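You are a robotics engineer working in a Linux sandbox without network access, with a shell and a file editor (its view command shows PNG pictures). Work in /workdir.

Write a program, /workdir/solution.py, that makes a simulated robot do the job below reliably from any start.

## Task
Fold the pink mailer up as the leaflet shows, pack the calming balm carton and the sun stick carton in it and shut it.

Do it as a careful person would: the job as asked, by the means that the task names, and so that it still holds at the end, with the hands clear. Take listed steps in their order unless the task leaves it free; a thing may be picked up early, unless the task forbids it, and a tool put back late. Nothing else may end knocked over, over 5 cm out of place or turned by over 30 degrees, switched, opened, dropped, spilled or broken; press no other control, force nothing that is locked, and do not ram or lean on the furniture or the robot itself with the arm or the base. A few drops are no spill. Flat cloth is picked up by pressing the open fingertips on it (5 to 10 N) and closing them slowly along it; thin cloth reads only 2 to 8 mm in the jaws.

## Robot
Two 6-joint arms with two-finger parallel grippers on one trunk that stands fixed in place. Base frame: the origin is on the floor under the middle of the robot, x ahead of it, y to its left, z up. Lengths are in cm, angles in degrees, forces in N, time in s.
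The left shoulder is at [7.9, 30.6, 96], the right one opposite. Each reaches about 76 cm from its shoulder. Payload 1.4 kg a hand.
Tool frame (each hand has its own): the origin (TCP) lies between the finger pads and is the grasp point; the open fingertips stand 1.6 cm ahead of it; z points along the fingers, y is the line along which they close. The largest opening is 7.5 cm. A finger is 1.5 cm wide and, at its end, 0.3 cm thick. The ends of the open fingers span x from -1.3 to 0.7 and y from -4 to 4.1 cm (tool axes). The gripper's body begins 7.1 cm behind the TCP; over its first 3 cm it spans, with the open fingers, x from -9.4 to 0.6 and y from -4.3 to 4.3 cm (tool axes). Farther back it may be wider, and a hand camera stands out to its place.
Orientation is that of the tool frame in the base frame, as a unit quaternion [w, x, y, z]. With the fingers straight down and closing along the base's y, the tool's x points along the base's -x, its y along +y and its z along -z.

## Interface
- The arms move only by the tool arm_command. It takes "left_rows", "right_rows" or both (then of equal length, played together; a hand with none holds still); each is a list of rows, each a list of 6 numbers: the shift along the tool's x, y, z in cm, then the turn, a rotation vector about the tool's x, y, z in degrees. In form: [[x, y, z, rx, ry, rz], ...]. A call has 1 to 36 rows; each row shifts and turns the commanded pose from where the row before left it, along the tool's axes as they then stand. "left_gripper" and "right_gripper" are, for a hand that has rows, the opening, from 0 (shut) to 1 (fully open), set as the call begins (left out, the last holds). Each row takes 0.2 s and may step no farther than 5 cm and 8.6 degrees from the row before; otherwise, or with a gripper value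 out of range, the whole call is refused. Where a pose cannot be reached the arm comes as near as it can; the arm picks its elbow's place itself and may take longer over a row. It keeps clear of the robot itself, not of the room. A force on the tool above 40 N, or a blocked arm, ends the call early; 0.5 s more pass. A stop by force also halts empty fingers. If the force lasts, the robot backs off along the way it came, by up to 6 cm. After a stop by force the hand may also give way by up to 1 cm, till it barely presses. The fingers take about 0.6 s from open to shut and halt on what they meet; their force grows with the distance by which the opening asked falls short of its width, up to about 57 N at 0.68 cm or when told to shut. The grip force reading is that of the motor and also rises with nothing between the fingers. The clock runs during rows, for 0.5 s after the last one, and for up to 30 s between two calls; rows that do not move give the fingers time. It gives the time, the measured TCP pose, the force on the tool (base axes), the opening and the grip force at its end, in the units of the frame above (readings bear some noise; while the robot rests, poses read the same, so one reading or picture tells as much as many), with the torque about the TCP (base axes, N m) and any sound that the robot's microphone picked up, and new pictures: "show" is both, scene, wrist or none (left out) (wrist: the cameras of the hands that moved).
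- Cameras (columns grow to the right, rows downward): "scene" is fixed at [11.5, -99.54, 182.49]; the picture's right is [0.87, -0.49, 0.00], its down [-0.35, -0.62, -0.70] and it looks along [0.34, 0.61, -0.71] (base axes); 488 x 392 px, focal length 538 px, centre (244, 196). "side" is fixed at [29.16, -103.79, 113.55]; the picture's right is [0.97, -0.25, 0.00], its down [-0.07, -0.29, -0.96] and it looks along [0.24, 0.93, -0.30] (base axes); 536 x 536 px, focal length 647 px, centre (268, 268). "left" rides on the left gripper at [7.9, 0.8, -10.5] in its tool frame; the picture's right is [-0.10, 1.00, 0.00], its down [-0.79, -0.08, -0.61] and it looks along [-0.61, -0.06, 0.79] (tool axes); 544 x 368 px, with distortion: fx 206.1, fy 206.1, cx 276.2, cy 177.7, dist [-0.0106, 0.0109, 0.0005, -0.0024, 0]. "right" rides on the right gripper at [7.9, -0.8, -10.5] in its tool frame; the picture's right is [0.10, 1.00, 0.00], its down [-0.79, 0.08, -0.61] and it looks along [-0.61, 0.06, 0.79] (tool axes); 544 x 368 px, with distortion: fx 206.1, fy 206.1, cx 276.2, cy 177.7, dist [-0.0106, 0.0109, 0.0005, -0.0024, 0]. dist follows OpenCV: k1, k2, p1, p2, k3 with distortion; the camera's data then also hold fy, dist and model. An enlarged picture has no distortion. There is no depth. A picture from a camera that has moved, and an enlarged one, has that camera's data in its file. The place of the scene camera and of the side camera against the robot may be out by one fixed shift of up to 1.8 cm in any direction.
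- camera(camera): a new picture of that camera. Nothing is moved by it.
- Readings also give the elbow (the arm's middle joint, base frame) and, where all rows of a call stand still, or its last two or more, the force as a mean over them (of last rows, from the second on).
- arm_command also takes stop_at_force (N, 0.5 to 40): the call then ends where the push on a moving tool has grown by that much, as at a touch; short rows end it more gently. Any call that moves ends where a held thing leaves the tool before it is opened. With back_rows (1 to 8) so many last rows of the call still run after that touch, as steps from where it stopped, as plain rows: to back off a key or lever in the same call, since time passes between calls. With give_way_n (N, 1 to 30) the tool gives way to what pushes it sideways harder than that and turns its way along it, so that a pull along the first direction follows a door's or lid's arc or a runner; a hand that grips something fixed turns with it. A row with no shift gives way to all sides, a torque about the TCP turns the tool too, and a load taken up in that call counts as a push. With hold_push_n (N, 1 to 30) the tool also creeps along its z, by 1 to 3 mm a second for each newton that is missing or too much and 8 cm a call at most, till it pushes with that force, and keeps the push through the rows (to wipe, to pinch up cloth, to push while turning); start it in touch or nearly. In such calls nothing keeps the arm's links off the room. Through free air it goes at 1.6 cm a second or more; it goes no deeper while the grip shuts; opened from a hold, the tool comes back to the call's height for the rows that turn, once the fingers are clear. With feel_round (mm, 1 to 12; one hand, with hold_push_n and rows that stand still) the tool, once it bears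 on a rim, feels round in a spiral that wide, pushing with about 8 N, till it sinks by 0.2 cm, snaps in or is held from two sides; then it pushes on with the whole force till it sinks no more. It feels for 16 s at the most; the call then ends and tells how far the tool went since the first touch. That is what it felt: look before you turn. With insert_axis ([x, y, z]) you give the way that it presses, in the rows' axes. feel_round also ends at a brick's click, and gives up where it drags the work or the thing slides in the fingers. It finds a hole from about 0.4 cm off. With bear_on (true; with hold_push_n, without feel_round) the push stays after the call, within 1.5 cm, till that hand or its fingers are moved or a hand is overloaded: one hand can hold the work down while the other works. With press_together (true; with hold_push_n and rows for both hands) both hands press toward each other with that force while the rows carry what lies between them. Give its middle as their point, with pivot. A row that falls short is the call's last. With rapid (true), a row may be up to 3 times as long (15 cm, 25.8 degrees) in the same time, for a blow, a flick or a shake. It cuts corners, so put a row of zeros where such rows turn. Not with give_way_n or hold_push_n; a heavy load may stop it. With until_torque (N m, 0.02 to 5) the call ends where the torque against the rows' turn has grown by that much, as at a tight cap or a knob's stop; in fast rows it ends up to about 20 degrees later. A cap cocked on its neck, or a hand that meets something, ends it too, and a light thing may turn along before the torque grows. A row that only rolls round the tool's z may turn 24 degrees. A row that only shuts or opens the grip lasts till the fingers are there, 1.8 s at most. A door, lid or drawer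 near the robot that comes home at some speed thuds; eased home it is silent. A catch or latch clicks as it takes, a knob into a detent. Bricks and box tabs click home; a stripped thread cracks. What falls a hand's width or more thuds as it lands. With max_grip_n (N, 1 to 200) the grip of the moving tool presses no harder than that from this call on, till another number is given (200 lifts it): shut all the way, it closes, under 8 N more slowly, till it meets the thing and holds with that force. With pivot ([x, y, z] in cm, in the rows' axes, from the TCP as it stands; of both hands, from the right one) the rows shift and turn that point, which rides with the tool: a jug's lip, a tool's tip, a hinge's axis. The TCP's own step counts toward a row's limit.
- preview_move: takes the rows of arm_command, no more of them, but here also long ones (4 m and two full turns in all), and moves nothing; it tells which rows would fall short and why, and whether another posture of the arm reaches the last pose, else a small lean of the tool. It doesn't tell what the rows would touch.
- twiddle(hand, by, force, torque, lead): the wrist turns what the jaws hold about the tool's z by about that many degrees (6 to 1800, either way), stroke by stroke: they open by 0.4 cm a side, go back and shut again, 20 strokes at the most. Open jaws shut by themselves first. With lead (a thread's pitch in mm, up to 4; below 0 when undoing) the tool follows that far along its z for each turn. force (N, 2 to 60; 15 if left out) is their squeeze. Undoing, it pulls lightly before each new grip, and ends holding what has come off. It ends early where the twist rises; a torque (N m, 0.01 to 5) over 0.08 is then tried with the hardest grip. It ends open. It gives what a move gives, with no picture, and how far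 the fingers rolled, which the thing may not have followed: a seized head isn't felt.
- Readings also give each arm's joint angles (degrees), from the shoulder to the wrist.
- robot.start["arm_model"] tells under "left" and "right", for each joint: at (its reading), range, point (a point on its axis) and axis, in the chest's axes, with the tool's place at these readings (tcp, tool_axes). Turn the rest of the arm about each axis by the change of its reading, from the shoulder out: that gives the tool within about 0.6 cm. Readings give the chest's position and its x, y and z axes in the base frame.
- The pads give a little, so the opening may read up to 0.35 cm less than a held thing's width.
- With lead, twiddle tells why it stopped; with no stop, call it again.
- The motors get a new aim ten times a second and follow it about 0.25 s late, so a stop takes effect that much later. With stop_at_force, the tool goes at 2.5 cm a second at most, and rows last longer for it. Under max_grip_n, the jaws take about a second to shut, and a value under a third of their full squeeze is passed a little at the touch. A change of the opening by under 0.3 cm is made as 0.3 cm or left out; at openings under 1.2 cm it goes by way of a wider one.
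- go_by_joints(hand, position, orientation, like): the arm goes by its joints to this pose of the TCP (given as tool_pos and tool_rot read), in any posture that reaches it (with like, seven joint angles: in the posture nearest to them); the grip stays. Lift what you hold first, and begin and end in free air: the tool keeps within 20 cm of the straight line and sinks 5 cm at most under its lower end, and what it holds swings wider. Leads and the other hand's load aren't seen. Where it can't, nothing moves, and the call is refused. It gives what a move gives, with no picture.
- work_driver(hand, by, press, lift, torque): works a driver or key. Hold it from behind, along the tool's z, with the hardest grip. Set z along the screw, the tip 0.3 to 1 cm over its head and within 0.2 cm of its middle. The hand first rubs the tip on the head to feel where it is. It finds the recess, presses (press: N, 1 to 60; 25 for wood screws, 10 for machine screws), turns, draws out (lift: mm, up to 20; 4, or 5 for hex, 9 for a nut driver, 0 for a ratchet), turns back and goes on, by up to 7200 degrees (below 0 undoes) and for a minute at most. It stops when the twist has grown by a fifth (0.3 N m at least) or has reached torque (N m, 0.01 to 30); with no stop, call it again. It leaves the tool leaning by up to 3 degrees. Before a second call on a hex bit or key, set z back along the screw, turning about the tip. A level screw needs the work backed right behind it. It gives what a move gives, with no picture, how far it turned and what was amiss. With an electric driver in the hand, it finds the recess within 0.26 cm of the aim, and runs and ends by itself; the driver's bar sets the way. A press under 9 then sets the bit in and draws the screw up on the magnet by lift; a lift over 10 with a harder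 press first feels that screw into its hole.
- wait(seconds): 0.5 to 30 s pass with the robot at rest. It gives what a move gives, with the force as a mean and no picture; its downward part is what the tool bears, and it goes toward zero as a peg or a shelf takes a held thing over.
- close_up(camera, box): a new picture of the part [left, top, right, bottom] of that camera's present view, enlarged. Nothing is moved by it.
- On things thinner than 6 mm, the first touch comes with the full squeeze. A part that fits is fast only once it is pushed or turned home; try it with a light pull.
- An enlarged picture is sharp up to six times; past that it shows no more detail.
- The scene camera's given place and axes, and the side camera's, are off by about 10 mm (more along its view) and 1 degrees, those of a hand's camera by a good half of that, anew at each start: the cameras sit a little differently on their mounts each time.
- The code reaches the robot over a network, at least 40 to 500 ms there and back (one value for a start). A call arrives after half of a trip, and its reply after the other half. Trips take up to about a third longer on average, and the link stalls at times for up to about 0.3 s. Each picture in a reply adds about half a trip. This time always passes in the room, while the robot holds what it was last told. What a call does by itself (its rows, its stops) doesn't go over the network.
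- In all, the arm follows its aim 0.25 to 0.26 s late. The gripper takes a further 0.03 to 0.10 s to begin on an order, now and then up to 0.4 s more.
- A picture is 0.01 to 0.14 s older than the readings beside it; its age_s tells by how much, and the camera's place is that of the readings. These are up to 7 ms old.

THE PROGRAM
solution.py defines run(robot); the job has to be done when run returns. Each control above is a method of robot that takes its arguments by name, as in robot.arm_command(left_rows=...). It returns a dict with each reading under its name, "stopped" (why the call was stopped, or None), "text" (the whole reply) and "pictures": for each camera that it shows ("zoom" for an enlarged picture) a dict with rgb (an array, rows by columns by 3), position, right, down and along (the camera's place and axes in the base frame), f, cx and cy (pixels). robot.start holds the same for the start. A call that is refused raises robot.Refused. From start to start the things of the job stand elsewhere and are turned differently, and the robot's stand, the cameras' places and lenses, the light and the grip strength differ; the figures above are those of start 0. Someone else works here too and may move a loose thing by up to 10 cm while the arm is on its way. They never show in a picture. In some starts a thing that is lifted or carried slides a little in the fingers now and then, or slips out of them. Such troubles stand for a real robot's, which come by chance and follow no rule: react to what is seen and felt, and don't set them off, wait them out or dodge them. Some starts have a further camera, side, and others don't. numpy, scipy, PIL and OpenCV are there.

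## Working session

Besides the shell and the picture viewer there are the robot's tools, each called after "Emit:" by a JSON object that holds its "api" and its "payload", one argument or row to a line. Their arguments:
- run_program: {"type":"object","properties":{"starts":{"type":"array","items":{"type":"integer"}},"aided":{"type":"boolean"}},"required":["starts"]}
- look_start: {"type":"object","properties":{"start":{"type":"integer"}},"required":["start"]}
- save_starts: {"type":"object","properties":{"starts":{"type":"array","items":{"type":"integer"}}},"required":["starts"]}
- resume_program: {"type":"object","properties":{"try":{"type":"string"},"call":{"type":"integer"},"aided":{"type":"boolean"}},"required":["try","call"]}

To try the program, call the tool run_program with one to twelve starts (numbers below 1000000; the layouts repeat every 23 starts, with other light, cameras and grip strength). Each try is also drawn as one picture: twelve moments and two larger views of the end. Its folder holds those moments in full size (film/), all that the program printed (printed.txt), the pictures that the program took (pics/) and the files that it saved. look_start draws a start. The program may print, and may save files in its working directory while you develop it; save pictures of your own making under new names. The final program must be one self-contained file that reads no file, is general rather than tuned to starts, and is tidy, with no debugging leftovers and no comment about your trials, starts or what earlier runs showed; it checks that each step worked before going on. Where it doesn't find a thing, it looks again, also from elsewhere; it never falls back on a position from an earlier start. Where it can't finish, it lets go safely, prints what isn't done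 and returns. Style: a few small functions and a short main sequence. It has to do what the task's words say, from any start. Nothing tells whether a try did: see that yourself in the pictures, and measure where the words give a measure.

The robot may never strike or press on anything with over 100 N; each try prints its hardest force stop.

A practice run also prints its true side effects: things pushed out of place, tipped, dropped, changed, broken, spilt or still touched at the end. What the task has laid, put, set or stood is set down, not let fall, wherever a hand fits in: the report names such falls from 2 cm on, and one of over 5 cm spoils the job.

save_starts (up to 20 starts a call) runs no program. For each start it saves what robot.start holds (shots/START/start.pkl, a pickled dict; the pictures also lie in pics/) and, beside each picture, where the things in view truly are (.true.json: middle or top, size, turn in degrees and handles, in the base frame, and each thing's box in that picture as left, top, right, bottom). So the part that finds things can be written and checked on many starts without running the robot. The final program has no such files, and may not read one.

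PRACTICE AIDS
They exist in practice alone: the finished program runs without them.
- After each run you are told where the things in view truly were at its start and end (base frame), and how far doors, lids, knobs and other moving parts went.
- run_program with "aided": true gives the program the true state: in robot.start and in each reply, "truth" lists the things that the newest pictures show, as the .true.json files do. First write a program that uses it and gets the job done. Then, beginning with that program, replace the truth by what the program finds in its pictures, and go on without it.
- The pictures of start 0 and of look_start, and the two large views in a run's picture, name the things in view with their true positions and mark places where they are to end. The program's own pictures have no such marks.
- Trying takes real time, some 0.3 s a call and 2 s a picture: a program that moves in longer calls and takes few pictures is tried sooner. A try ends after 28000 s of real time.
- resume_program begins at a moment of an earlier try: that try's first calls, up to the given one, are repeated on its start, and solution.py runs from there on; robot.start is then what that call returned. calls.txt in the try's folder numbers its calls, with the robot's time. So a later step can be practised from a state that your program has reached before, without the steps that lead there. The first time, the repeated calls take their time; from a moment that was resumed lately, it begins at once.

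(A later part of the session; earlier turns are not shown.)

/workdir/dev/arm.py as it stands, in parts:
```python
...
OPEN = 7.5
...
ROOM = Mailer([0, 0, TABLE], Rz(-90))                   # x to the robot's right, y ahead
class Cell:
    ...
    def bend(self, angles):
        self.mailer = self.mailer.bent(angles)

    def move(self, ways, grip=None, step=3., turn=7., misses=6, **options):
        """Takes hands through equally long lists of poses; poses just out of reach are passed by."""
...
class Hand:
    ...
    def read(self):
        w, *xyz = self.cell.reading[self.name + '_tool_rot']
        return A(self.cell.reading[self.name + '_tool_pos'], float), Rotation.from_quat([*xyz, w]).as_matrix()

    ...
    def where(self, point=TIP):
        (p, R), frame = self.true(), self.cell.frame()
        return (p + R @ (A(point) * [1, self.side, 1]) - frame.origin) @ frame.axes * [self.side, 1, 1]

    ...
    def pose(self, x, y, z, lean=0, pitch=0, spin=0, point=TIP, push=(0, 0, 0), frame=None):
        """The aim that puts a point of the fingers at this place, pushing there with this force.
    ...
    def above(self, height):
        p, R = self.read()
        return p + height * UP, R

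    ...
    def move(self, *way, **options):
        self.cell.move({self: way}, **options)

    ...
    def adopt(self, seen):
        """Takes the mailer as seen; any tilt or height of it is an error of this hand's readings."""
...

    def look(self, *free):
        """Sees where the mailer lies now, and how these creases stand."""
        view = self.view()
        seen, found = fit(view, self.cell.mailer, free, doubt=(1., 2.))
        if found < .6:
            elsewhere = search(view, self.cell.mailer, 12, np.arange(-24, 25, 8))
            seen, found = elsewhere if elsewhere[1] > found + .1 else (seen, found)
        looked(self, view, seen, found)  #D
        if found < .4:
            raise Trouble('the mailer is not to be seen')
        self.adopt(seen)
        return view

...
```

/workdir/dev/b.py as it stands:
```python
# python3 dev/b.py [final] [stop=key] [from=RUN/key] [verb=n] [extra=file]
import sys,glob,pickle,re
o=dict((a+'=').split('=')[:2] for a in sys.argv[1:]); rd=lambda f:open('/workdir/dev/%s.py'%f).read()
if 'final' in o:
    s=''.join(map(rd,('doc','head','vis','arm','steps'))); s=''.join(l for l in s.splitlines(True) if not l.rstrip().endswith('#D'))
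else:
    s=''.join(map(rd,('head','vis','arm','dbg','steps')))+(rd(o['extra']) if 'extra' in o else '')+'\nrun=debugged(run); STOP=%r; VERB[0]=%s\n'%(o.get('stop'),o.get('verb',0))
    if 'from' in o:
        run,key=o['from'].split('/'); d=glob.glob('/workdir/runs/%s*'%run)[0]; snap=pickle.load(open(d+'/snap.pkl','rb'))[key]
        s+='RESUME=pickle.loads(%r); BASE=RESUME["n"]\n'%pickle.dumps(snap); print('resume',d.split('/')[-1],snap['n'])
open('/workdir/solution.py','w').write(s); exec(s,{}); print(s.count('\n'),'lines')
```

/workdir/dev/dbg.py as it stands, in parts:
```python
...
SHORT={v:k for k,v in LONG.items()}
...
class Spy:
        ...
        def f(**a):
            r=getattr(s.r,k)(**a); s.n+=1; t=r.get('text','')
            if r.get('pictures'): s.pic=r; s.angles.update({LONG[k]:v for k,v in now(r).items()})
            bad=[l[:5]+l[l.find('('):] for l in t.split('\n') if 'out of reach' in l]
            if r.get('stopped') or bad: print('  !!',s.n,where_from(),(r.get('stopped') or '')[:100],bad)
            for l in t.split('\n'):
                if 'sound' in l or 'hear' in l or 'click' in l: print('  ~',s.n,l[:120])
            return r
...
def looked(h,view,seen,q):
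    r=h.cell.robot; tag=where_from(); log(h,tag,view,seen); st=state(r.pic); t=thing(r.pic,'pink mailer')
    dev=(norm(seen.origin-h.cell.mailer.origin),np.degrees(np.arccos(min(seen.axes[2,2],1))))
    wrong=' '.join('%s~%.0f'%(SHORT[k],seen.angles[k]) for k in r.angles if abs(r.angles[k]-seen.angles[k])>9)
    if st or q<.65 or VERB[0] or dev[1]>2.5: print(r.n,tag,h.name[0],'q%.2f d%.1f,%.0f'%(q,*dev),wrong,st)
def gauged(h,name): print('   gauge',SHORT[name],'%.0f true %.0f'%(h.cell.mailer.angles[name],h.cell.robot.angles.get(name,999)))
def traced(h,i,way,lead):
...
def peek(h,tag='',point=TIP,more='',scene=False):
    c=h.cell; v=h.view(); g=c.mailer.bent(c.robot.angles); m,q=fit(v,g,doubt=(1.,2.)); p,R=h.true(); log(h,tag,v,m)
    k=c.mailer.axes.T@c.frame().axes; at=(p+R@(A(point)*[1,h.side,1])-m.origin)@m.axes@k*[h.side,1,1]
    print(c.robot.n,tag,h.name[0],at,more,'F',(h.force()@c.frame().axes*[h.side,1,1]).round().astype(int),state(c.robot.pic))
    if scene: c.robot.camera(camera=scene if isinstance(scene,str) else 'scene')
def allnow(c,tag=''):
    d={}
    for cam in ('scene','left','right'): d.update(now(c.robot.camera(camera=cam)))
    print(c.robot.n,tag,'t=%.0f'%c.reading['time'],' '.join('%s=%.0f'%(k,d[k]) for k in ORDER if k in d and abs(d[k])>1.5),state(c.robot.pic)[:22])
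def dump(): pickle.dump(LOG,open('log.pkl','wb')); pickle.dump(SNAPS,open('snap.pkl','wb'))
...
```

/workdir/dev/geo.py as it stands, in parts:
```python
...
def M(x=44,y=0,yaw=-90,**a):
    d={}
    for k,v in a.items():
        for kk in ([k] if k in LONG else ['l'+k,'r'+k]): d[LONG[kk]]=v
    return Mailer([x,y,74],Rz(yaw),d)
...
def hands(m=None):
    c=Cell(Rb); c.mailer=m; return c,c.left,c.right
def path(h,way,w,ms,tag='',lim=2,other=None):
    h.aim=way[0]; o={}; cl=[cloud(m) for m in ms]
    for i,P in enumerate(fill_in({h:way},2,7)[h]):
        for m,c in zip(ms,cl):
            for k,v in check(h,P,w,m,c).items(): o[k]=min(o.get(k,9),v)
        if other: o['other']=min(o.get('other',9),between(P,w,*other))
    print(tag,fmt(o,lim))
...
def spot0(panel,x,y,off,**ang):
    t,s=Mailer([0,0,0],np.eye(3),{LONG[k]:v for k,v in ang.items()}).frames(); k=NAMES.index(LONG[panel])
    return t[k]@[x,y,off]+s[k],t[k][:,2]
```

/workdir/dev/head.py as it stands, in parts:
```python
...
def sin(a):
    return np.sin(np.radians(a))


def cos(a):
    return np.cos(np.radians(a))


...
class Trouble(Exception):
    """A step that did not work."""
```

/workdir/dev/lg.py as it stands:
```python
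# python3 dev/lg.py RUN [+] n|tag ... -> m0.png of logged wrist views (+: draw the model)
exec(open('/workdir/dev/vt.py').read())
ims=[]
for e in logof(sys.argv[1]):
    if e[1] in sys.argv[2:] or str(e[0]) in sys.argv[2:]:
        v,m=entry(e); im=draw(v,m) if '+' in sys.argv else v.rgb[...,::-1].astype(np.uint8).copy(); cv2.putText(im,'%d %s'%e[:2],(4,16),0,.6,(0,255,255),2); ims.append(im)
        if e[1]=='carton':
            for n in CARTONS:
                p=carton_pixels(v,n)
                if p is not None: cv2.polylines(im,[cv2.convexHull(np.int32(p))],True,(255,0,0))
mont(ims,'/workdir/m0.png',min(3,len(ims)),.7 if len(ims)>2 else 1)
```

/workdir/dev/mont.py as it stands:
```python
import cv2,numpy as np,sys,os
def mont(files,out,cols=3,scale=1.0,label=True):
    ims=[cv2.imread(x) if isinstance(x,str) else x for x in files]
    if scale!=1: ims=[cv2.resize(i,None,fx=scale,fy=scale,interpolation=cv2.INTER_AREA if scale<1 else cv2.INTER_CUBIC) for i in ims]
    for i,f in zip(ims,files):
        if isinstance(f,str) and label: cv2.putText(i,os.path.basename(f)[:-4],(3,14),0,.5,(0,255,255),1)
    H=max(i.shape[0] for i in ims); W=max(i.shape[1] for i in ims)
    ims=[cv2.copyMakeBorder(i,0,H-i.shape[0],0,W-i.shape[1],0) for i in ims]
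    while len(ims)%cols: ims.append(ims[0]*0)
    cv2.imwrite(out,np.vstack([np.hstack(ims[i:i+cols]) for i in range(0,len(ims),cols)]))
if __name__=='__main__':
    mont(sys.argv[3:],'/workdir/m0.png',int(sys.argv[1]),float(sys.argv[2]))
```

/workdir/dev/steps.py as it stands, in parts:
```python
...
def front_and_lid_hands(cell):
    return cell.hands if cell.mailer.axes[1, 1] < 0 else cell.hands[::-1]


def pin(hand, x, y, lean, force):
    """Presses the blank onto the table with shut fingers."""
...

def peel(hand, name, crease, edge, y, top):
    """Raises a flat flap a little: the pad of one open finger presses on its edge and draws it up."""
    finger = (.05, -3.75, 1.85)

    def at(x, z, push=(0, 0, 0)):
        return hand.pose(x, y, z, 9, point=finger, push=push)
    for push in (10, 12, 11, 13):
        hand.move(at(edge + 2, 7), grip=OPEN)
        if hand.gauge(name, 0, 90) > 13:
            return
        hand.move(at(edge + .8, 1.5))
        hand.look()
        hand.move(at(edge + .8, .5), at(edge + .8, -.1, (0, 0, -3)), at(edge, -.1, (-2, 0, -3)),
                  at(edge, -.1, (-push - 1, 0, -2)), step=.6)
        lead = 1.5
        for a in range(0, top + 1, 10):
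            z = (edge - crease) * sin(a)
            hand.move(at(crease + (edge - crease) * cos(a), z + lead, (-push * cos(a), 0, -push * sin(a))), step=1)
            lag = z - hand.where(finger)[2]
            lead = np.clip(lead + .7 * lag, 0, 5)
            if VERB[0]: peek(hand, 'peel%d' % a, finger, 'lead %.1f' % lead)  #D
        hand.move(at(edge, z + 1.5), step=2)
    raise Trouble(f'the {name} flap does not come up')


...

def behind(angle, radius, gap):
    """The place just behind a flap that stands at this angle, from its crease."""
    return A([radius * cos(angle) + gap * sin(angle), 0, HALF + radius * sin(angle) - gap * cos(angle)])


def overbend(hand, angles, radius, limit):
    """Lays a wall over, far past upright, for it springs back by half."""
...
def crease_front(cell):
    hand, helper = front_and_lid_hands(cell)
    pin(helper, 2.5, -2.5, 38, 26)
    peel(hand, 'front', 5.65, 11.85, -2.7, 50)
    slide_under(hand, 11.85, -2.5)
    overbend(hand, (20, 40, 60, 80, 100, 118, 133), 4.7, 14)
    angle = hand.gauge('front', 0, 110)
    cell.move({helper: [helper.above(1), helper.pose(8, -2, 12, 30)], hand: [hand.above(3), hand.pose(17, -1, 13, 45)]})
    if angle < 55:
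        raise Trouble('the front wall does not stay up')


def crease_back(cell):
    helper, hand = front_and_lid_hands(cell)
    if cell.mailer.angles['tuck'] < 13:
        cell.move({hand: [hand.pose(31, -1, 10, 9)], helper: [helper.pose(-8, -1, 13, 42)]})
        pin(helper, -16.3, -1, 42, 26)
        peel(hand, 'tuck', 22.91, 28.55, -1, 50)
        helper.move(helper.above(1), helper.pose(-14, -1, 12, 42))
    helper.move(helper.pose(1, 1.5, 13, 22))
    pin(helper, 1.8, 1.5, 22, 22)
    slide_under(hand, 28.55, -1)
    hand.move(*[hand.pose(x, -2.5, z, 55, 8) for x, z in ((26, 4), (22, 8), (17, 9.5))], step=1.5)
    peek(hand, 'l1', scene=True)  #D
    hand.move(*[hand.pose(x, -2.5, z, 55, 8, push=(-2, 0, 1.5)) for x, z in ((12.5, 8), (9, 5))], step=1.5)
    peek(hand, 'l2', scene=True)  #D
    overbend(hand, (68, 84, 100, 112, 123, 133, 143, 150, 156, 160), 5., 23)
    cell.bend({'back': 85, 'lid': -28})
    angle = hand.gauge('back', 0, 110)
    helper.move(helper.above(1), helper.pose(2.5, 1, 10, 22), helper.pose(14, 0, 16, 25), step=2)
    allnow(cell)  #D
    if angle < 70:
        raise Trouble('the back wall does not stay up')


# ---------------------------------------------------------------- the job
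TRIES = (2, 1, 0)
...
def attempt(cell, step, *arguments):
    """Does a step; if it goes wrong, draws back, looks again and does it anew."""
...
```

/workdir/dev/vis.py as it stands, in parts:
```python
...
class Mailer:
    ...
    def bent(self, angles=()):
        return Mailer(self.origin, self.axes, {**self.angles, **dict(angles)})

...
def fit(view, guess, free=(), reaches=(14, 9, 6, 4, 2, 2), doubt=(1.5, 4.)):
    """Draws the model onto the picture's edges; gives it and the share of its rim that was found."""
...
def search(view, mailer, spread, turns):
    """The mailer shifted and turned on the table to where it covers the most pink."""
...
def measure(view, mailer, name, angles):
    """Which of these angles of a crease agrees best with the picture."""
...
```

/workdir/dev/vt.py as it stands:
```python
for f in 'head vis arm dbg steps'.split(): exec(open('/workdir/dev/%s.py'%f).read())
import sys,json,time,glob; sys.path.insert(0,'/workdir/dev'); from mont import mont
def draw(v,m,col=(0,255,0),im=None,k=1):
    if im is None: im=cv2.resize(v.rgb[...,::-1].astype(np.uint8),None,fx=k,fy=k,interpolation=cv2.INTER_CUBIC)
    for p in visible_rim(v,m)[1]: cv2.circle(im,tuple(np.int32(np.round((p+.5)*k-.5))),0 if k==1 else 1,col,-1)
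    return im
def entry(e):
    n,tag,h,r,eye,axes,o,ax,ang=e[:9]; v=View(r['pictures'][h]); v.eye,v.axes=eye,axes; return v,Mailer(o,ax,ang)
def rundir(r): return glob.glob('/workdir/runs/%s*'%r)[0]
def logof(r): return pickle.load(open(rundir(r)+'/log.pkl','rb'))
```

View /workdir/m0.png

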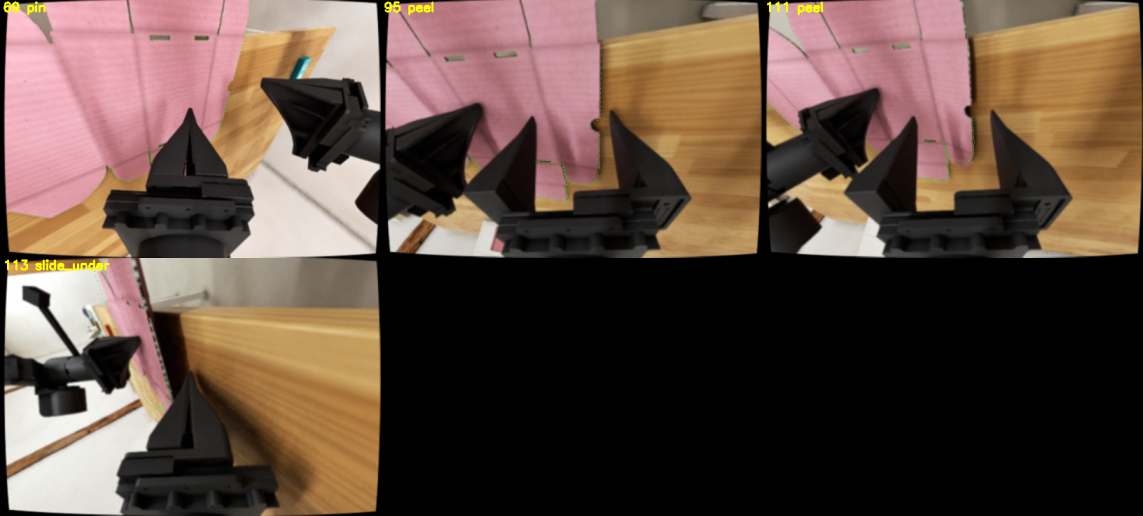

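```bash
cd /workdir; python3 - <<'E'
s=open('/workdir/dev/arm.py').read()
a=s.index('    def look(')
s=s[:a]+'''    def look(self, *free, view=None):
        """Sees where the mailer lies now, and how these creases stand."""
        view = view or self.view()
        seen, found = fit(view, self.cell.mailer, free, doubt=(1., 2.))
        if found < .6:
            elsewhere = search(view, self.cell.mailer, 12, np.arange(-24, 25, 8))
            seen, found = elsewhere if elsewhere[1] > max(found + .1, .6) else (seen, found)
        looked(self, view, seen, found)  #D
        if found < .4:
            raise Trouble('the mailer is not to be seen')
        self.adopt(seen)

    def gauge(self, name, low, high):
        """The angle of a crease, which may be anywhere in this range."""
        view = self.view()
        seen = fit(view, self.cell.mailer, doubt=(1., 2.))[0]
        self.cell.bend({name: measure(view, seen, name, np.arange(low, high + 1, 3.))})
        self.look(name, view=view)
        gauged(self, name)  #D
        return self.cell.mailer.angles[name]
'''
open('/workdir/dev/arm.py','w').write(s)
s=open('/workdir/dev/steps.py').read()
a=s.index('def peel('); b=s.index('def behind(')
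s=s[:a]+'''def peel(hand, name, crease, edge, y):
    """Raises a flat flap a little: the pad of one open finger presses on its edge and draws it up."""
    finger = (.05, -3.75, 1.85)

    def at(x, z, push=(0, 0, 0)):
        return hand.pose(x, y, z, 9, point=finger, push=push)
    for push in (12, 12, 13, 13, 14):
        hand.move(at(edge + 1, 7), at(edge + .8, 3), grip=OPEN)
        hand.look()
        hand.move(at(edge + .8, .5), at(edge + .8, -.1, (0, 0, -3)), at(edge, -.1, (-2, 0, -3)),
                  at(edge, -.1, (-push - 1, 0, -2)), step=.6)
        lead, reached = 1.5, 0
        for a in range(0, 51, 10):
            z = (edge - crease) * sin(a)
            hand.move(at(crease + (edge - crease) * cos(a), z + lead, (-push * cos(a), 0, -push * sin(a))), step=1)
            x, _, height = hand.where(finger)
            if VERB[0] > 2: peek(hand, 'peel%d' % a, finger, 'lead %.1f' % lead)  #D
            if np.hypot(x - crease, height) < edge - crease - 1.6:
                break
            lead, reached = np.clip(lead + .7 * (z - height), 0, 5), np.degrees(np.arctan2(height, x - crease))
        hand.move(at(edge, z + 1.5), step=2)
        hand.cell.bend({name: max(.45 * reached, hand.cell.mailer.angles[name])})
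        print('   peeled', push, round(reached))  #D
        if reached > 33:
            return
    raise Trouble(f'the {name} flap does not come up')


def see_flap(hand, name, edge):
    """The angle of a flap, seen slantwise from outside."""
    hand.move(hand.pose(edge + 6, -1, 10, 30), grip=0)
    return hand.gauge(name, 0, 105)


def slide_under(hand, edge, y):
    hand.move(hand.pose(edge + 2, y, 1.5, 55))
    hand.move(hand.pose(edge + 1, y, .5, 55), hand.pose(edge - 1.2, y, .6, 55, push=(-1.5, 0, 0)), step=1.2)


'''+s[b:]
s=s.replace('''    peel(hand, 'front', 5.65, 11.85, -2.7, 50)
''','''    if cell.mailer.angles['front'] < 13:
        peel(hand, 'front', 5.65, 11.85, -2.7)
    if see_flap(hand, 'front', 11.85) < 12:
        raise Trouble('the front wall does not come up')
''').replace("    angle = hand.gauge('front', 0, 110)\n","    cell.bend({'front': 72})\n    angle = see_flap(hand, 'front', 11.85)\n").replace("hand: [hand.above(3), hand.pose(17, -1, 13, 45)]","hand: [hand.aim, hand.pose(17, -1, 13, 45)]")
s=s.replace("peel(hand, 'tuck', 22.91, 28.55, -1, 50)","peel(hand, 'tuck', 22.91, 28.55, -1)").replace("    slide_under(hand, 28.55, -1)\n","    see_flap(hand, 'tuck', 28.55)\n    slide_under(hand, 28.55, -1)\n").replace("angle = hand.gauge('back', 0, 110)","angle = see_flap(hand, 'back', 13)")
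s=s.replace("pin(helper, 2.5, -2.5, 38, 26)","pin(helper, 2.5, -2.5, 38, 28)").replace("pin(helper, -16.3, -1, 42, 26)","pin(helper, -16.3, -1, 42, 28)")
open('/workdir/dev/steps.py','w').write(s)
E
python3 dev/b.py from=049/crease_front.1 stop=finish.1 verb=1
```

```text
resume 049_start20 67
912 lines
```

Emit:
{"api": "resume_program", "payload": {
  "try": "049_start20",
  "call": 67,
  "aided": true
}}

```text
start 20: the program ran to its end; ended at 282 s after 107 calls; force stops 0; side effects: care box is still touched; picture: runs/050_start20/film.png
truly, at the start (base frame, cm): pink mailer middle [55.3, 11.8, 74.1], turned 146.0 degrees; calming balm carton middle [54.3, 35.5, 74.9], turned -167.0 degrees; pink mailer inside top [55.1, 11.4, 74.3], turned 146.0 degrees; sun stick carton middle [67.6, -30.8, 74.9], turned -123.0 degrees; pink mailer right inner wall middle [39.5, 22.2, 74.1], turned to 0.0 degrees (shut 90.0, open 0.0); pink mailer right wall top middle [42.4, 20.3, 74.1], turned to 0.0 degrees (shut 90.0, open 0.0); pink mailer tuck flap middle [41.1, -9.7, 74.1], turned to -0.0 degrees (shut 90.0, open 0.0)
truly, at the end (base frame, cm): pink mailer middle [40.4, 4.7, 74.1], turned 175.0 degrees; calming balm carton middle [44.3, 47.1, 74.9], turned 90.0 degrees; pink mailer inside top [40.4, 4.3, 74.3], turned 175.0 degrees; sun stick carton middle [43.5, -46.4, 74.9], turned -90.0 degrees; pink mailer front wall middle [41.0, 11.4, 77.1], turned to 70.3 degrees (shut 90.0, open 0.0); pink mailer back wall middle [39.8, -1.9, 77.2], turned to 72.9 degrees (shut 90.0, open 0.0); pink mailer left front ear middle [51.9, 10.4, 77.0], turned to -0.1 degrees (shut 90.0, open 0.0); pink mailer lid middle [39.5, -5.3,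 85.0], turned to -10.6 degrees (shut 90.0, open 0.0); pink mailer tuck flap middle [39.3, -8.3, 92.7], turned to 19.0 degrees (shut 90.0, open 0.0); pink mailer left outer wall middle [52.4, 3.7, 74.2], turned to 0.0 degrees (shut 90.0, open 0.0); pink mailer right front ear middle [30.0, 12.3, 77.0], turned to -0.1 degrees (shut 90.0, open 0.0); pink mailer left back ear middle [50.8, -2.8, 77.0], turned to -1.1 degrees (shut 90.0, open 0.0); pink mailer right lid wing middle [29.5, -4.5, 85.1], turned to 0.1 degrees (shut 90.0, open 0.0); pink mailer right outer wall middle [28.5, 5.7, 74.1], turned to -0.2 degrees (shut 90.0, open 0.0); pink mailer left wall top middle [55.8, 3.4, 74.2], turned to -0.0 degrees (shut 90.0, open 0.0); pink mailer right back ear middle [28.9, -0.9, 77.0], turned to -1.1 degrees (shut 90.0, open 0.0)
truly, parts that move: pink mailer right inner wall turns from 90 (shut) to 0 (open) degrees: 0 at the start, 0 to 0 on the way, -0 at the end; pink mailer right wall top turns from 90 (shut) to 0 (open) degrees: 0 at the start, 0 to 0 on the way, -0 at the end; pink mailer tuck flap turns from 90 (shut) to 0 (open) degrees: -0 at the start, -0 to 55.7 on the way, 19 at the end; pink mailer right outer wall turns from 90 (shut) to 0 (open) degrees: -0 at the start, -0.2 to -0 on the way, -0.2 at the end; pink mailer right back ear turns from 90 (shut) to 0 (open) degrees: 0 at the start, -9 to 0 on the way, -1.1 at the end; pink mailer right front ear turns from 90 (shut) to 0 (open) degrees: -0 at the start, -0.1 to -0 on the way, -0.1 at the end; pink mailer right lid wing turns from 90 (shut) to 0 (open) degrees: 0 at the start, 0 to 0.1 on the way, 0.1 at the end; pink mailer lid turns from 90 (shut) to 0 (open) degrees: -0 at the start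, -28.6 to 14 on the way, -10.6 at the end
== crease_front.1 67 t119
69 pin r q0.86 d0.7,1  
   pin 20 28
76 peel l q0.71 d0.7,1  
   peeled 12 29
85 peel l q0.62 d0.3,0  # F=8
   peeled 12 57
95 see_flap l q0.66 d0.8,1  # F=26
   gauge F 27 true 26
106 t6 l [ 2.4 -2.5  4.1] want [ 2.7 -2.5  3.8] lead [-0.1  0.2 -0.1] F [3 1 1] # F=134
109 see_flap l q0.74 d0.1,0  # F=70
   gauge F 71 true 70
== crease_back.1 110 t187
113 pin l q0.96 d0.5,0  
   pin 20 27
120 peel r q0.62 d1.2,1  
   peeled 12 30
129 peel r q0.53 d0.1,1  # T=10
   peeled 12 56
141 pin l q0.76 d0.9,0  # M40.4,4.6 y175 t0 T=25
   pin 19 21
148 see_flap r q0.67 d1.7,2  
   gauge T 24 true 25
152 l1 r [18.3 -2.6  8.7]  F [ 3 -1  0] # B=28 L=14
155 l2 r [10.  -2.8  5.7]  F [ 3 -3  1] # B=53 L=8
174 see_flap r q0.39 d0.9,1 L~-28 B~86 # B=73 L=-11 T=19
TROUBLE the mailer is not to be seen
Traceback (most recent call last):
  File "solution.py", line 612, in run
    try: main(Spy(robot))
         ~~~~^^^^^^^^^^^^
  File "solution.py", line 908, in run
    attempt(cell, crease_back, cell)
    ~~~~~~~^^^^^^^^^^^^^^^^^^^^^^^^^
  File "solution.py", line 886, in attempt
    return step(*arguments)
  File "solution.py", line 869, in crease_back
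    angle = see_flap(hand, 'back', 13)
  File "solution.py", line 812, in see_flap
    return hand.gauge(name, 0, 105)
           ~~~~~~~~~~^^^^^^^^^^^^^^
  File "solution.py", line 538, in gauge
    self.look(name, view=view)
    ~~~~~~~~~^^^^^^^^^^^^^^^^^
  File "solution.py", line 530, in look
    raise Trouble('the mailer is not to be seen')
<run_path>.Trouble: the mailer is not to be seen
```

```bash
cd /workdir; ls runs/050_start20/film runs/050_start20/pics | tr '\n' ' ' | cut -c1-900; tail -22 runs/050_start20/calls.txt | tr '\n' ';'; python3 dev/lg.py 050 + 148 152 155 174; cp m0.png m1.png; python3 dev/mont.py 2 1 $(ls runs/050_start20/film/* | tail -4)
```

```text
runs/050_start20/film: 00_76s.png 01_90s.png 02_110s.png 03_126s.png 04_140s.png 05_156s.png 06_175s.png 07_198s.png 08_223s.png 09_249s.png 10_258s.png 11_282s.png  runs/050_start20/pics: 087_right.json 087_right.png 089_right.json 089_right.png 098_left.json 098_left.png 109_left.json 109_left.png 120_left.json 120_left.png 133_left.json 133_left.png 136_left.json 136_left.png 141_left.json 141_left.png 149_right.json 149_right.png 159_right.json 159_right.png 173_left.json 173_left.png 180_right.json 180_right.png 185_right.json 185_right.png 186_scene.json 186_scene.png 188_right.json 188_right.png 189_scene.json 189_scene.png 208_right.json 208_right.png 
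153 255.0 s camera;154 257.6 s arm_command;155 257.9 s camera;156 258.4 s camera;157 259.6 s arm_command;158 260.7 s arm_command;159 261.9 s arm_command;160 262.9 s arm_command;161 264.0 s arm_command;162 265.2 s arm_command;163 266.3 s arm_command;164 267.3 s arm_command;165 268.4 s arm_command;166 269.5 s arm_command;167 270.5 s arm_command;168 271.6 s arm_command;169 272.8 s arm_command;170 273.9 s arm_command;171 275.1 s arm_command;172 280.0 s arm_command;173 281.6 s arm_command;174 281.9 s camera;
```

View /workdir/m0.png

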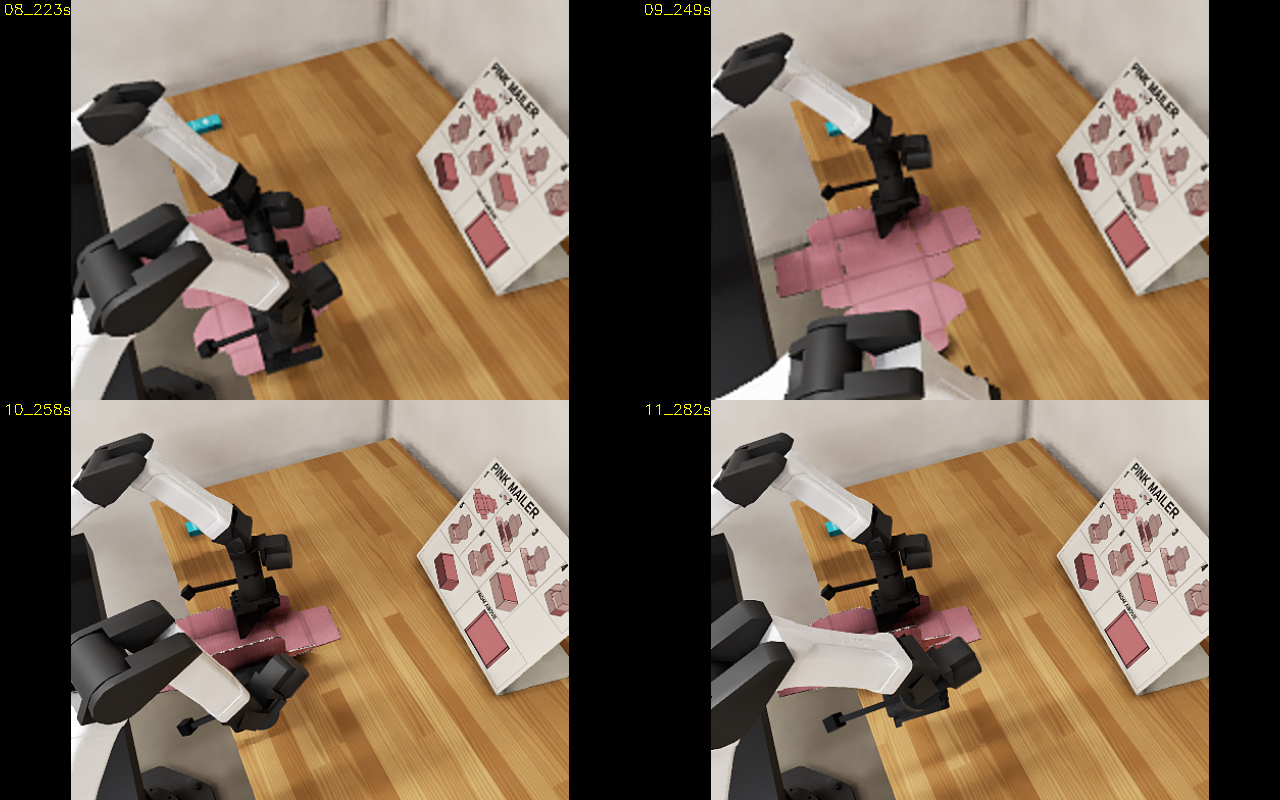

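View /workdir/m1.png

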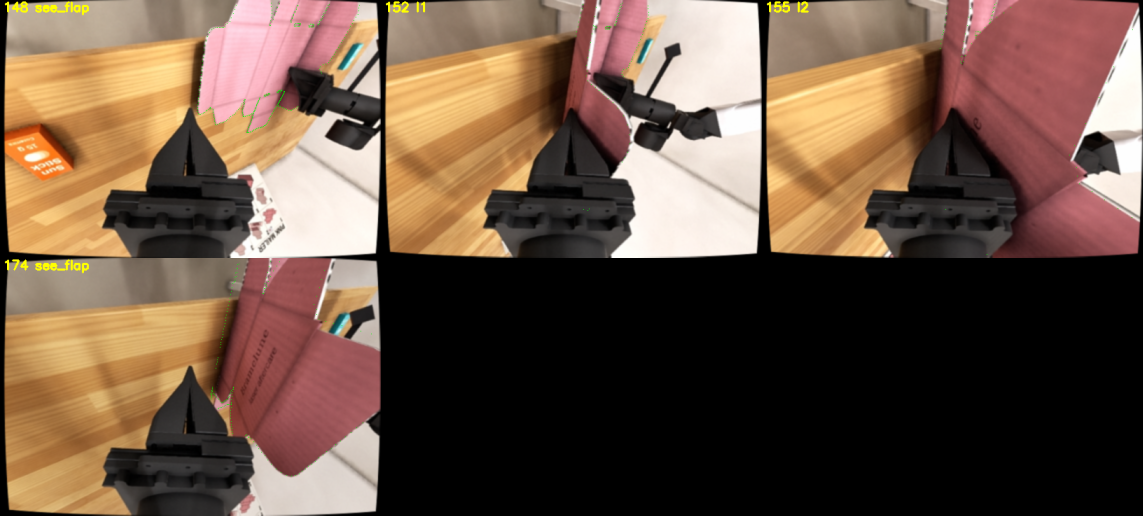

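```bash
cd /workdir; python3 - <<'E'
s=open('/workdir/dev/arm.py').read()
a=s.index('    def gauge(')
s=s[:a]+'''    def gauge(self, ranges):
        """The angles of creases, each of which may be anywhere in its range."""
        view = self.view()
        seen = fit(view, self.cell.mailer, doubt=(1., 2.))[0]
        for name, (low, high) in 2 * list(ranges.items()):
            seen = seen.bent({name: measure(view, seen, name, np.arange(low, high + 1, 3.))})
        self.cell.bend(seen.angles)
        self.look(*ranges, view=view)
        gauged(self, ranges)  #D
        return self.cell.mailer.angles
'''
open('/workdir/dev/arm.py','w').write(s)
s=open('/workdir/dev/dbg.py').read()
s=s.replace("def gauged(h,name): print('   gauge',SHORT[name],'%.0f true %.0f'%(h.cell.mailer.angles[name],h.cell.robot.angles.get(name,999)))","def gauged(h,names): print('   gauge',*['%s %.0f(%.0f)'%(SHORT[n],h.cell.mailer.angles[n],h.cell.robot.angles.get(n,999)) for n in names])")
open('/workdir/dev/dbg.py','w').write(s)
s=open('/workdir/dev/steps.py').read()
s=s.replace("return hand.gauge(name, 0, 105)","return hand.gauge({name: (0, 105)})[name]")
a=s.index('def crease_back('); b=s.index('# ---------------------------------------------------------------- the job')
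s=s[:a]+'''def raise_tuck(cell):
    """Bends the tuck flap up, so that a finger gets under it and the lid."""
    helper, hand = front_and_lid_hands(cell)
    cell.move({hand: [hand.pose(31, -1, 10, 9)], helper: [helper.pose(-8, -1, 13, 42)]})
    pin(helper, -16.3, -1, 42, 28)
    peel(hand, 'tuck', 22.91, 28.55, -1)
    helper.move(helper.above(1), helper.pose(-14, -1, 12, 42), helper.pose(1, 1.5, 13, 22))
    if see_flap(hand, 'tuck', 28.55) < 12:
        raise Trouble('the tuck flap does not come up')


def crease_back(cell):
    helper, hand = front_and_lid_hands(cell)
    pin(helper, 1.8, 1.5, 22, 22)
    slide_under(hand, 28.55, -1)
    hand.move(*[hand.pose(x, -2.5, z, 55, 8) for x, z in ((26, 4), (22, 8), (17, 9.5))],
              *[hand.pose(x, -2.5, z, 55, 8, push=(-2, 0, 1.5)) for x, z in ((12.5, 8), (9, 5))], step=1.5)
    overbend(hand, (68, 84, 100, 112, 123, 133, 143, 150, 156, 160), 5.2, 31)
    cell.move({helper: [helper.above(1), helper.pose(2.5, 1, 10, 22), helper.pose(16, -7, 16, 15)],
               hand: [hand.aim, hand.pose(24, -4, 6, 50), hand.pose(30, -8, 16, 15)]}, step=2)
    cell.bend({'back': 85, 'lid': -25, 'left back ear': -30, 'right back ear': -30})
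    angles = helper.gauge({'back': (0, 105), 'lid': (-50, 20), 'tuck': (-10, 50),
                           'left back ear': (-60, 10), 'right back ear': (-60, 10)})
    allnow(cell)  #D
    if angles['back'] < 75:
        raise Trouble('the back wall does not stay up')


'''+s[b:]
s=s.replace("    attempt(cell, crease_back, cell)\n","    attempt(cell, raise_tuck, cell)\n    attempt(cell, crease_back, cell)\n")
open('/workdir/dev/steps.py','w').write(s)
import pickle
p='/workdir/runs/050_start20/snap.pkl'; d=pickle.load(open(p,'rb')); d['raise_tuck.1']={**d['crease_back.1'],'key':'raise_tuck.1'}; pickle.dump(d,open(p,'wb'))
E
python3 dev/b.py from=050/raise_tuck.1 stop=finish.1 verb=2
```

```text
resume 050_start20 110
919 lines
```

Emit:
{"api": "resume_program", "payload": {
  "try": "050_start20",
  "call": 110,
  "aided": true
}}

```text
start 20: the program ran to its end; ended at 291 s after 71 calls; force stops 0; side effects: none; picture: runs/051_start20/film.png
truly, at the start (base frame, cm): pink mailer middle [55.3, 11.8, 74.1], turned 146.0 degrees; calming balm carton middle [54.3, 35.5, 74.9], turned -167.0 degrees; pink mailer inside top [55.1, 11.4, 74.3], turned 146.0 degrees; sun stick carton middle [67.6, -30.8, 74.9], turned -123.0 degrees; pink mailer right inner wall middle [39.5, 22.2, 74.1], turned to 0.0 degrees (shut 90.0, open 0.0); pink mailer right wall top middle [42.4, 20.3, 74.1], turned to 0.0 degrees (shut 90.0, open 0.0); pink mailer tuck flap middle [41.1, -9.7, 74.1], turned to -0.0 degrees (shut 90.0, open 0.0)
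truly, at the end (base frame, cm): pink mailer middle [40.4, 4.8, 74.1], turned 175.0 degrees; calming balm carton middle [44.3, 47.1, 74.9], turned 90.0 degrees; pink mailer inside top [40.4, 4.4, 74.3], turned 175.0 degrees; sun stick carton middle [43.5, -46.4, 74.9], turned -90.0 degrees; pink mailer right front ear middle [30.0, 12.5, 77.0], turned to -0.1 degrees (shut 90.0, open 0.0); pink mailer front wall middle [41.0, 11.5, 77.1], turned to 70.3 degrees (shut 90.0, open 0.0); pink mailer tuck flap middle [39.3, -7.0, 92.6], turned to 19.3 degrees (shut 90.0, open 0.0); pink mailer right lid wing middle [29.6, -2.8, 85.2], turned to 0.1 degrees (shut 90.0, open 0.0); pink mailer lid middle [39.6, -3.6, 85.2], turned to -30.9 degrees (shut 90.0, open 0.0); pink mailer right outer wall middle [28.4, 5.9, 74.1], turned to -0.2 degrees (shut 90.0, open 0.0); pink mailer left front ear middle [52.0, 10.5, 77.0], turned to -0.1 degrees (shut 90.0, open 0.0); pink mailer right wall top middle [25.0, 6.2, 74.1], turned to -0.0 degrees (shut 90.0, open 0.0); pink mailer right inner wall middle [21.6, 6.5, 74.1], turned to -0.0 degrees (shut 90.0, open 0.0); pink mailer back wall middle [39.9, -0.8, 77.3], turned to 89.9 degrees (shut 90.0, open 0.0); pink mailer right back ear middle [29.4, -1.5, 77.2], turned to -41.5 degrees (shut 90.0, open 0.0); pink mailer left lid wing middle [49.6, -4.6, 85.2], turned to -1.4 degrees (shut 90.0, open 0.0)
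truly, parts that move: pink mailer right inner wall turns from 90 (shut) to 0 (open) degrees: 0 at the start, 0 to 0 on the way, -0 at the end; pink mailer right wall top turns from 90 (shut) to 0 (open) degrees: 0 at the start, 0 to 0 on the way, -0 at the end; pink mailer tuck flap turns from 90 (shut) to 0 (open) degrees: -0 at the start, -0 to 55.8 on the way, 19.3 at the end; pink mailer lid turns from 90 (shut) to 0 (open) degrees: -0 at the start, -62.3 to 3.9 on the way, -30.9 at the end; pink mailer front wall turns from 90 (shut) to 0 (open) degrees: 0 at the start, 0 to 134.2 on the way, 70.3 at the end; pink mailer back wall turns from 90 (shut) to 0 (open) degrees: -0 at the start, -0 to 161.5 on the way, 89.9 at the end; pink mailer right front ear turns from 90 (shut) to 0 (open) degrees: 0 at the start, -0.1 to 0 on the way, -0.1 at the end; pink mailer left lid wing turns from 90 (shut) to 0 (open) degrees: 0.1 at the start, -8 to 0.1 on the way, -1.4 at the end
== raise_tuck.1 110 t187
113 pin l q0.97 d0.5,0  
   pin 21 28
120 peel r q0.49 d1.2,1  
   peeled 12 31
129 peel r q0.53 d0.2,1  # T=9
   peeled 12 58
140 see_flap r q0.72 d1.2,2  # M40.4,4.7 y175 t0 T=25
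   gauge T 24(25)
== crease_back.1 140 t237
142 pin l q0.71 d1.9,0  
   pin 19 21
153 t0 r [ 8.2 -1.5  4.7] want [ 7.9 -2.5  4.9] lead [-0.5 -0.4 -0.1] F [4 0 0] # B=61
155 t1 r [ 7.  -2.4  4.8] want [ 6.5 -2.5  5.3] lead [-0.6 -0.5 -0.1] F [ 5 -1  1] # B=80
158 t2 r [ 5.2 -2.   4.6] want [ 5.  -2.5  5.3] lead [-0.5 -0.1  0.3] F [ 3 -1  0] # B=101
160 t3 r [ 4.1 -2.1  4.5] want [ 4.  -2.5  5.1] lead [-0.4 -0.   0.1] F [3 0 1] # B=113
162 t4 r [ 3.4 -2.2  4.2] want [ 3.1 -2.5  4.7] lead [-0.5  0.1 -0.2] F [4 1 2] # B=120 L=-4
165 t5 r [ 2.7 -2.2  3.6] want [ 2.3 -2.5  4.2] lead [-0.5  0.2 -0.8] F [ 6 -1  6] # B=131 L=-16
169 t6 r [ 1.9 -2.8  2.8] want [ 1.7 -2.5  3.5] lead [-0.8  0.6 -2. ] F [13 -4 16] # B=144 L=-35 lG=-7 lBE=-19 rBE=-19
172 t7 r [ 1.6 -2.9  2.5] want [ 1.3 -2.5  3. ] lead [-0.8  0.9 -2.8] F [13 -4 21] # B=157 L=-56 T=19 lBE=-62 rBE=-62
174 t8 r [ 1.2 -2.5  1.6] want [ 1.  -2.5  2.5] lead [-0.7  1.1 -3. ] F [14 -3 26] # B=161 L=-62 lBE=-78 rBE=-78
178 crease_back l q0.88 d0.3,1 lBE~-39 # B=90 L=-31 lG=-1 rBE=-42
   gauge B 88(90) L -29(-31) T 22(19) lBE -39(-78) rBE -42(-42)
181  t=289 F=70 B=90 L=-31 T=19 rBE=-42 
== finish.1 181 t289
```

```bash
cd /workdir; sed -n '61,90p' runs/047_start9/printed.txt | cut -c1-130; cat > dev/g9.py <<'E'
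exec(open('/workdir/dev/geo.py').read())
Z=(0,0,0); st=dict(F=70,B=90,L=-31,T=19,BE=-42)
for xc,yc in ((40,5),(41.5,6.5),(38.5,3.5)):
    m=M(xc,yc,180,**st); c,L,R=hands(m); end=lambda z:R.pose(0,-7,4.3+z,30,0,90,point=Z,frame=m); ms=[m,m.bent({'lid':-15,'tuck':30})]
    path(R,[R.pose(30,-8,16,15),R.pose(22,-6,27,20,20),R.pose(2,-6,27,0,30),R.pose(-7,-4,20,0,30),end(6)],6,ms,'over',3)
    path(R,[R.pose(27,31,19,frame=ROOM),R.pose(22,-8,26,10,20),R.pose(0,-9,25,0,25),end(9),end(6)],6,ms,'over2',3)
for xc in (41,43):
    m=M(xc,0,-90,**st); c,L,R=hands(m); hp=lambda z,y=1.5:L.pose(2.5,-5.65-y,4.3+z,47,0,90,point=Z)
    path(L,[L.pose(27,31,19,frame=ROOM),L.pose(9,-7,17,47,0,90),hp(6),hp(0)],6,[m],'hold',3)
    m=m.bent({'front':90}); H=(hp(0,0),.3)
    def g(end,E,r=3.6,up=0,W=90):
        n='FE' if end<0 else 'BE'; o=(50,10,-30) if end<0 else [np.interp(E,(0,60,110,160),k) for k in ((50,45,45,36),(0,45,45,40),(0,-50,-50,-58))]
        p,d=spot0('r'+n,8.48+r,end*7.65,-.6,**{'r'+n:E,n[0]:W}); return R.pose(p[0],p[1],max(p[2],1.6)+up,*o)
    path(R,[R.pose(27,31,19,frame=ROOM),R.pose(19,4,12,40,5),g(1,-60,8.3,4),g(1,-72,6.3),g(1,-55)],0,[m],'BE in',2,H)
    for E in (-30,0,30,60,90,130,160): path(R,[g(1,E)]*2,0,[m.bent({'right back ear':E})],E,1.2,H)
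    m=m.bent({'right back ear':80}); path(R,[g(1,60),g(1,60,7,7),R.pose(19,-8,10,50,5),g(-1,-30,6.8,4),g(-1,-30,4.4)],0,[m],'FE in',2,H)
E
python3 dev/g9.py
```

```text
resume 168
  !! 170  ["left (row 7: the arm can't take that pose from this posture; short by 0.4 cm and 0.0 degrees)"]
  !! 172  ["left (row 2: the arm can't take that pose from this posture; short by 0.6 cm and 2.0 degrees)"]
174 e90 l [8.95 0.8 3.28] read [8.6 1.6 2.2] F [-1 -1 -1] q0.7 # 
176 e160 l [6.07 4.7 3.68] read [5.6 5.3 2.6] F [ 1 -1  0] q0.9 # 
178 rest l [12.61 -1.1 10.10] read [12.6 -0.1  9.1] F [ 0  2 -1] q0.8 # 
183 e90 l [9.63 -2.6 2.08] read [ 9.1 -2.7  2.3] F [ 1 -2  0] q0.7 # lFE=75
185 e160 l [5.89 -4.5 1.32] read [ 5.4 -4.9  1.7] F [0 1 0] q0.7 # lFE=172
187 rest l [13.02 -0.4 8.12] read [12.7 -0.4  8.5] F [ 0 -2  0] q0.9 # lFE=91
  !! 188  ["left (row 10: the arm can't take that pose from this posture; short by 1.4 cm and 1.0 degrees)"]
  !! 189  ['left (row 13: the arm is stretched; short by 0.5 cm and 0.0 degrees)']
190 nudged l [9.74 12.3 0.14] read [ 7.6 11.8  0.6] F [5 0 3] q0.9 # M44.9,0.5 y-91 t0 lG=0
193 after l [19.16 0.6 8.06] read [18.5  1.2  8.5] F [ 1  2 -1] q0.8 # M44.8,0.6 y-90 t0 lBE=0
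197  t=259 F=81.6 lFE=90.6 # 
resume 197
201 lifted l [23.97 -2.4 1.25] read [23.8 -4.9  0.8] F [0 0 0] q0.5 # M41.4,-2.0 y-88 t3 F=85 B=1 lBE=2 lO=2
204 under l [19.64 -2.0 0.35] read [19.5 -3.4  0.5] F [6 0 4] q0.3 # M42.1,-1.7 y-90 t0 F=90 B=-0 lBE=1 lO=0
204 not adopted q0.32
209 a3 l [9.95 0.1 11.55] read [ 9.5 -1.2 11.6] F [-1  1 -1] q0.8 # M43.2,-0.1 y-89 t0 F=86
     want [ 9.7 -1.  11.7] off [1.8 1.2 1.2]
213 p1 l [6.36 -1.5 11.71] read [ 6.5 -1.3 11.6] F [ 1 -1  0] q0.8 # 
     want [ 6.7 -1.  11.7] off [1.7 1.5 1.3]
217 p3 l [4.29 -1.1 9.10] read [ 4.3 -1.3  9.1] F [0 0 0] q0.7 # 
     want [ 4.3 -1.   9.7] off [1.3 1.9 2.3]
221 p5 l [3.31 -0.9 6.60] read [ 3.5 -1.2  6.7] F [ 1 -1  0] q0.7 # 
     want [ 3.3 -1.   7.1] off [0.6 2.1 2.7]
224 p7 l [4.02 -0.9 4.26] read [ 4.2 -0.9  4.5] F [ 0  2 -1] q0.6 # 
     want [ 3.8 -1.   4.5] off [0.2 2.1 2.6]
227 p9 l [5.80 -0.7 2.39] read [ 5.8 -0.8  2.5] F [ 2 -1  0] q0.7 # 
     want [ 5.5 -1.   2.4] off [-0.2  2.   2.4]
over reach:1.3
over2 reach:2.3
over reach:-0.5 q4:0.4
over2 reach:0.3 q4:2.3
over body:2.2
over2 body:2.2
hold lFE:1.4 F:2.0 base:2.3
BE in rBE:-0.7 rG:1.0 reach:1.4
-30 rBE:-0.7
0 rBE:-0.3
30 rBE:-0.0
60 rBE:0.0
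90 rBE:0.2
130 rBE:0.4
160 rBE:0.2 B:0.8
FE in body:-1.4 rFE:0.6 rBE:1.2 rO:1.6
hold lFE:1.4 F:2.0 base:2.3
BE in rBE:-0.7 reach:-0.6 rG:1.0
-30 rBE:-0.7
0 rBE:-0.3
30 rBE:-0.0
60 rBE:0.0
90 rBE:0.2
130 rBE:0.4
160 rBE:0.2 B:0.8
FE in rFE:0.6 body:0.6 rBE:1.2 rO:1.6
```

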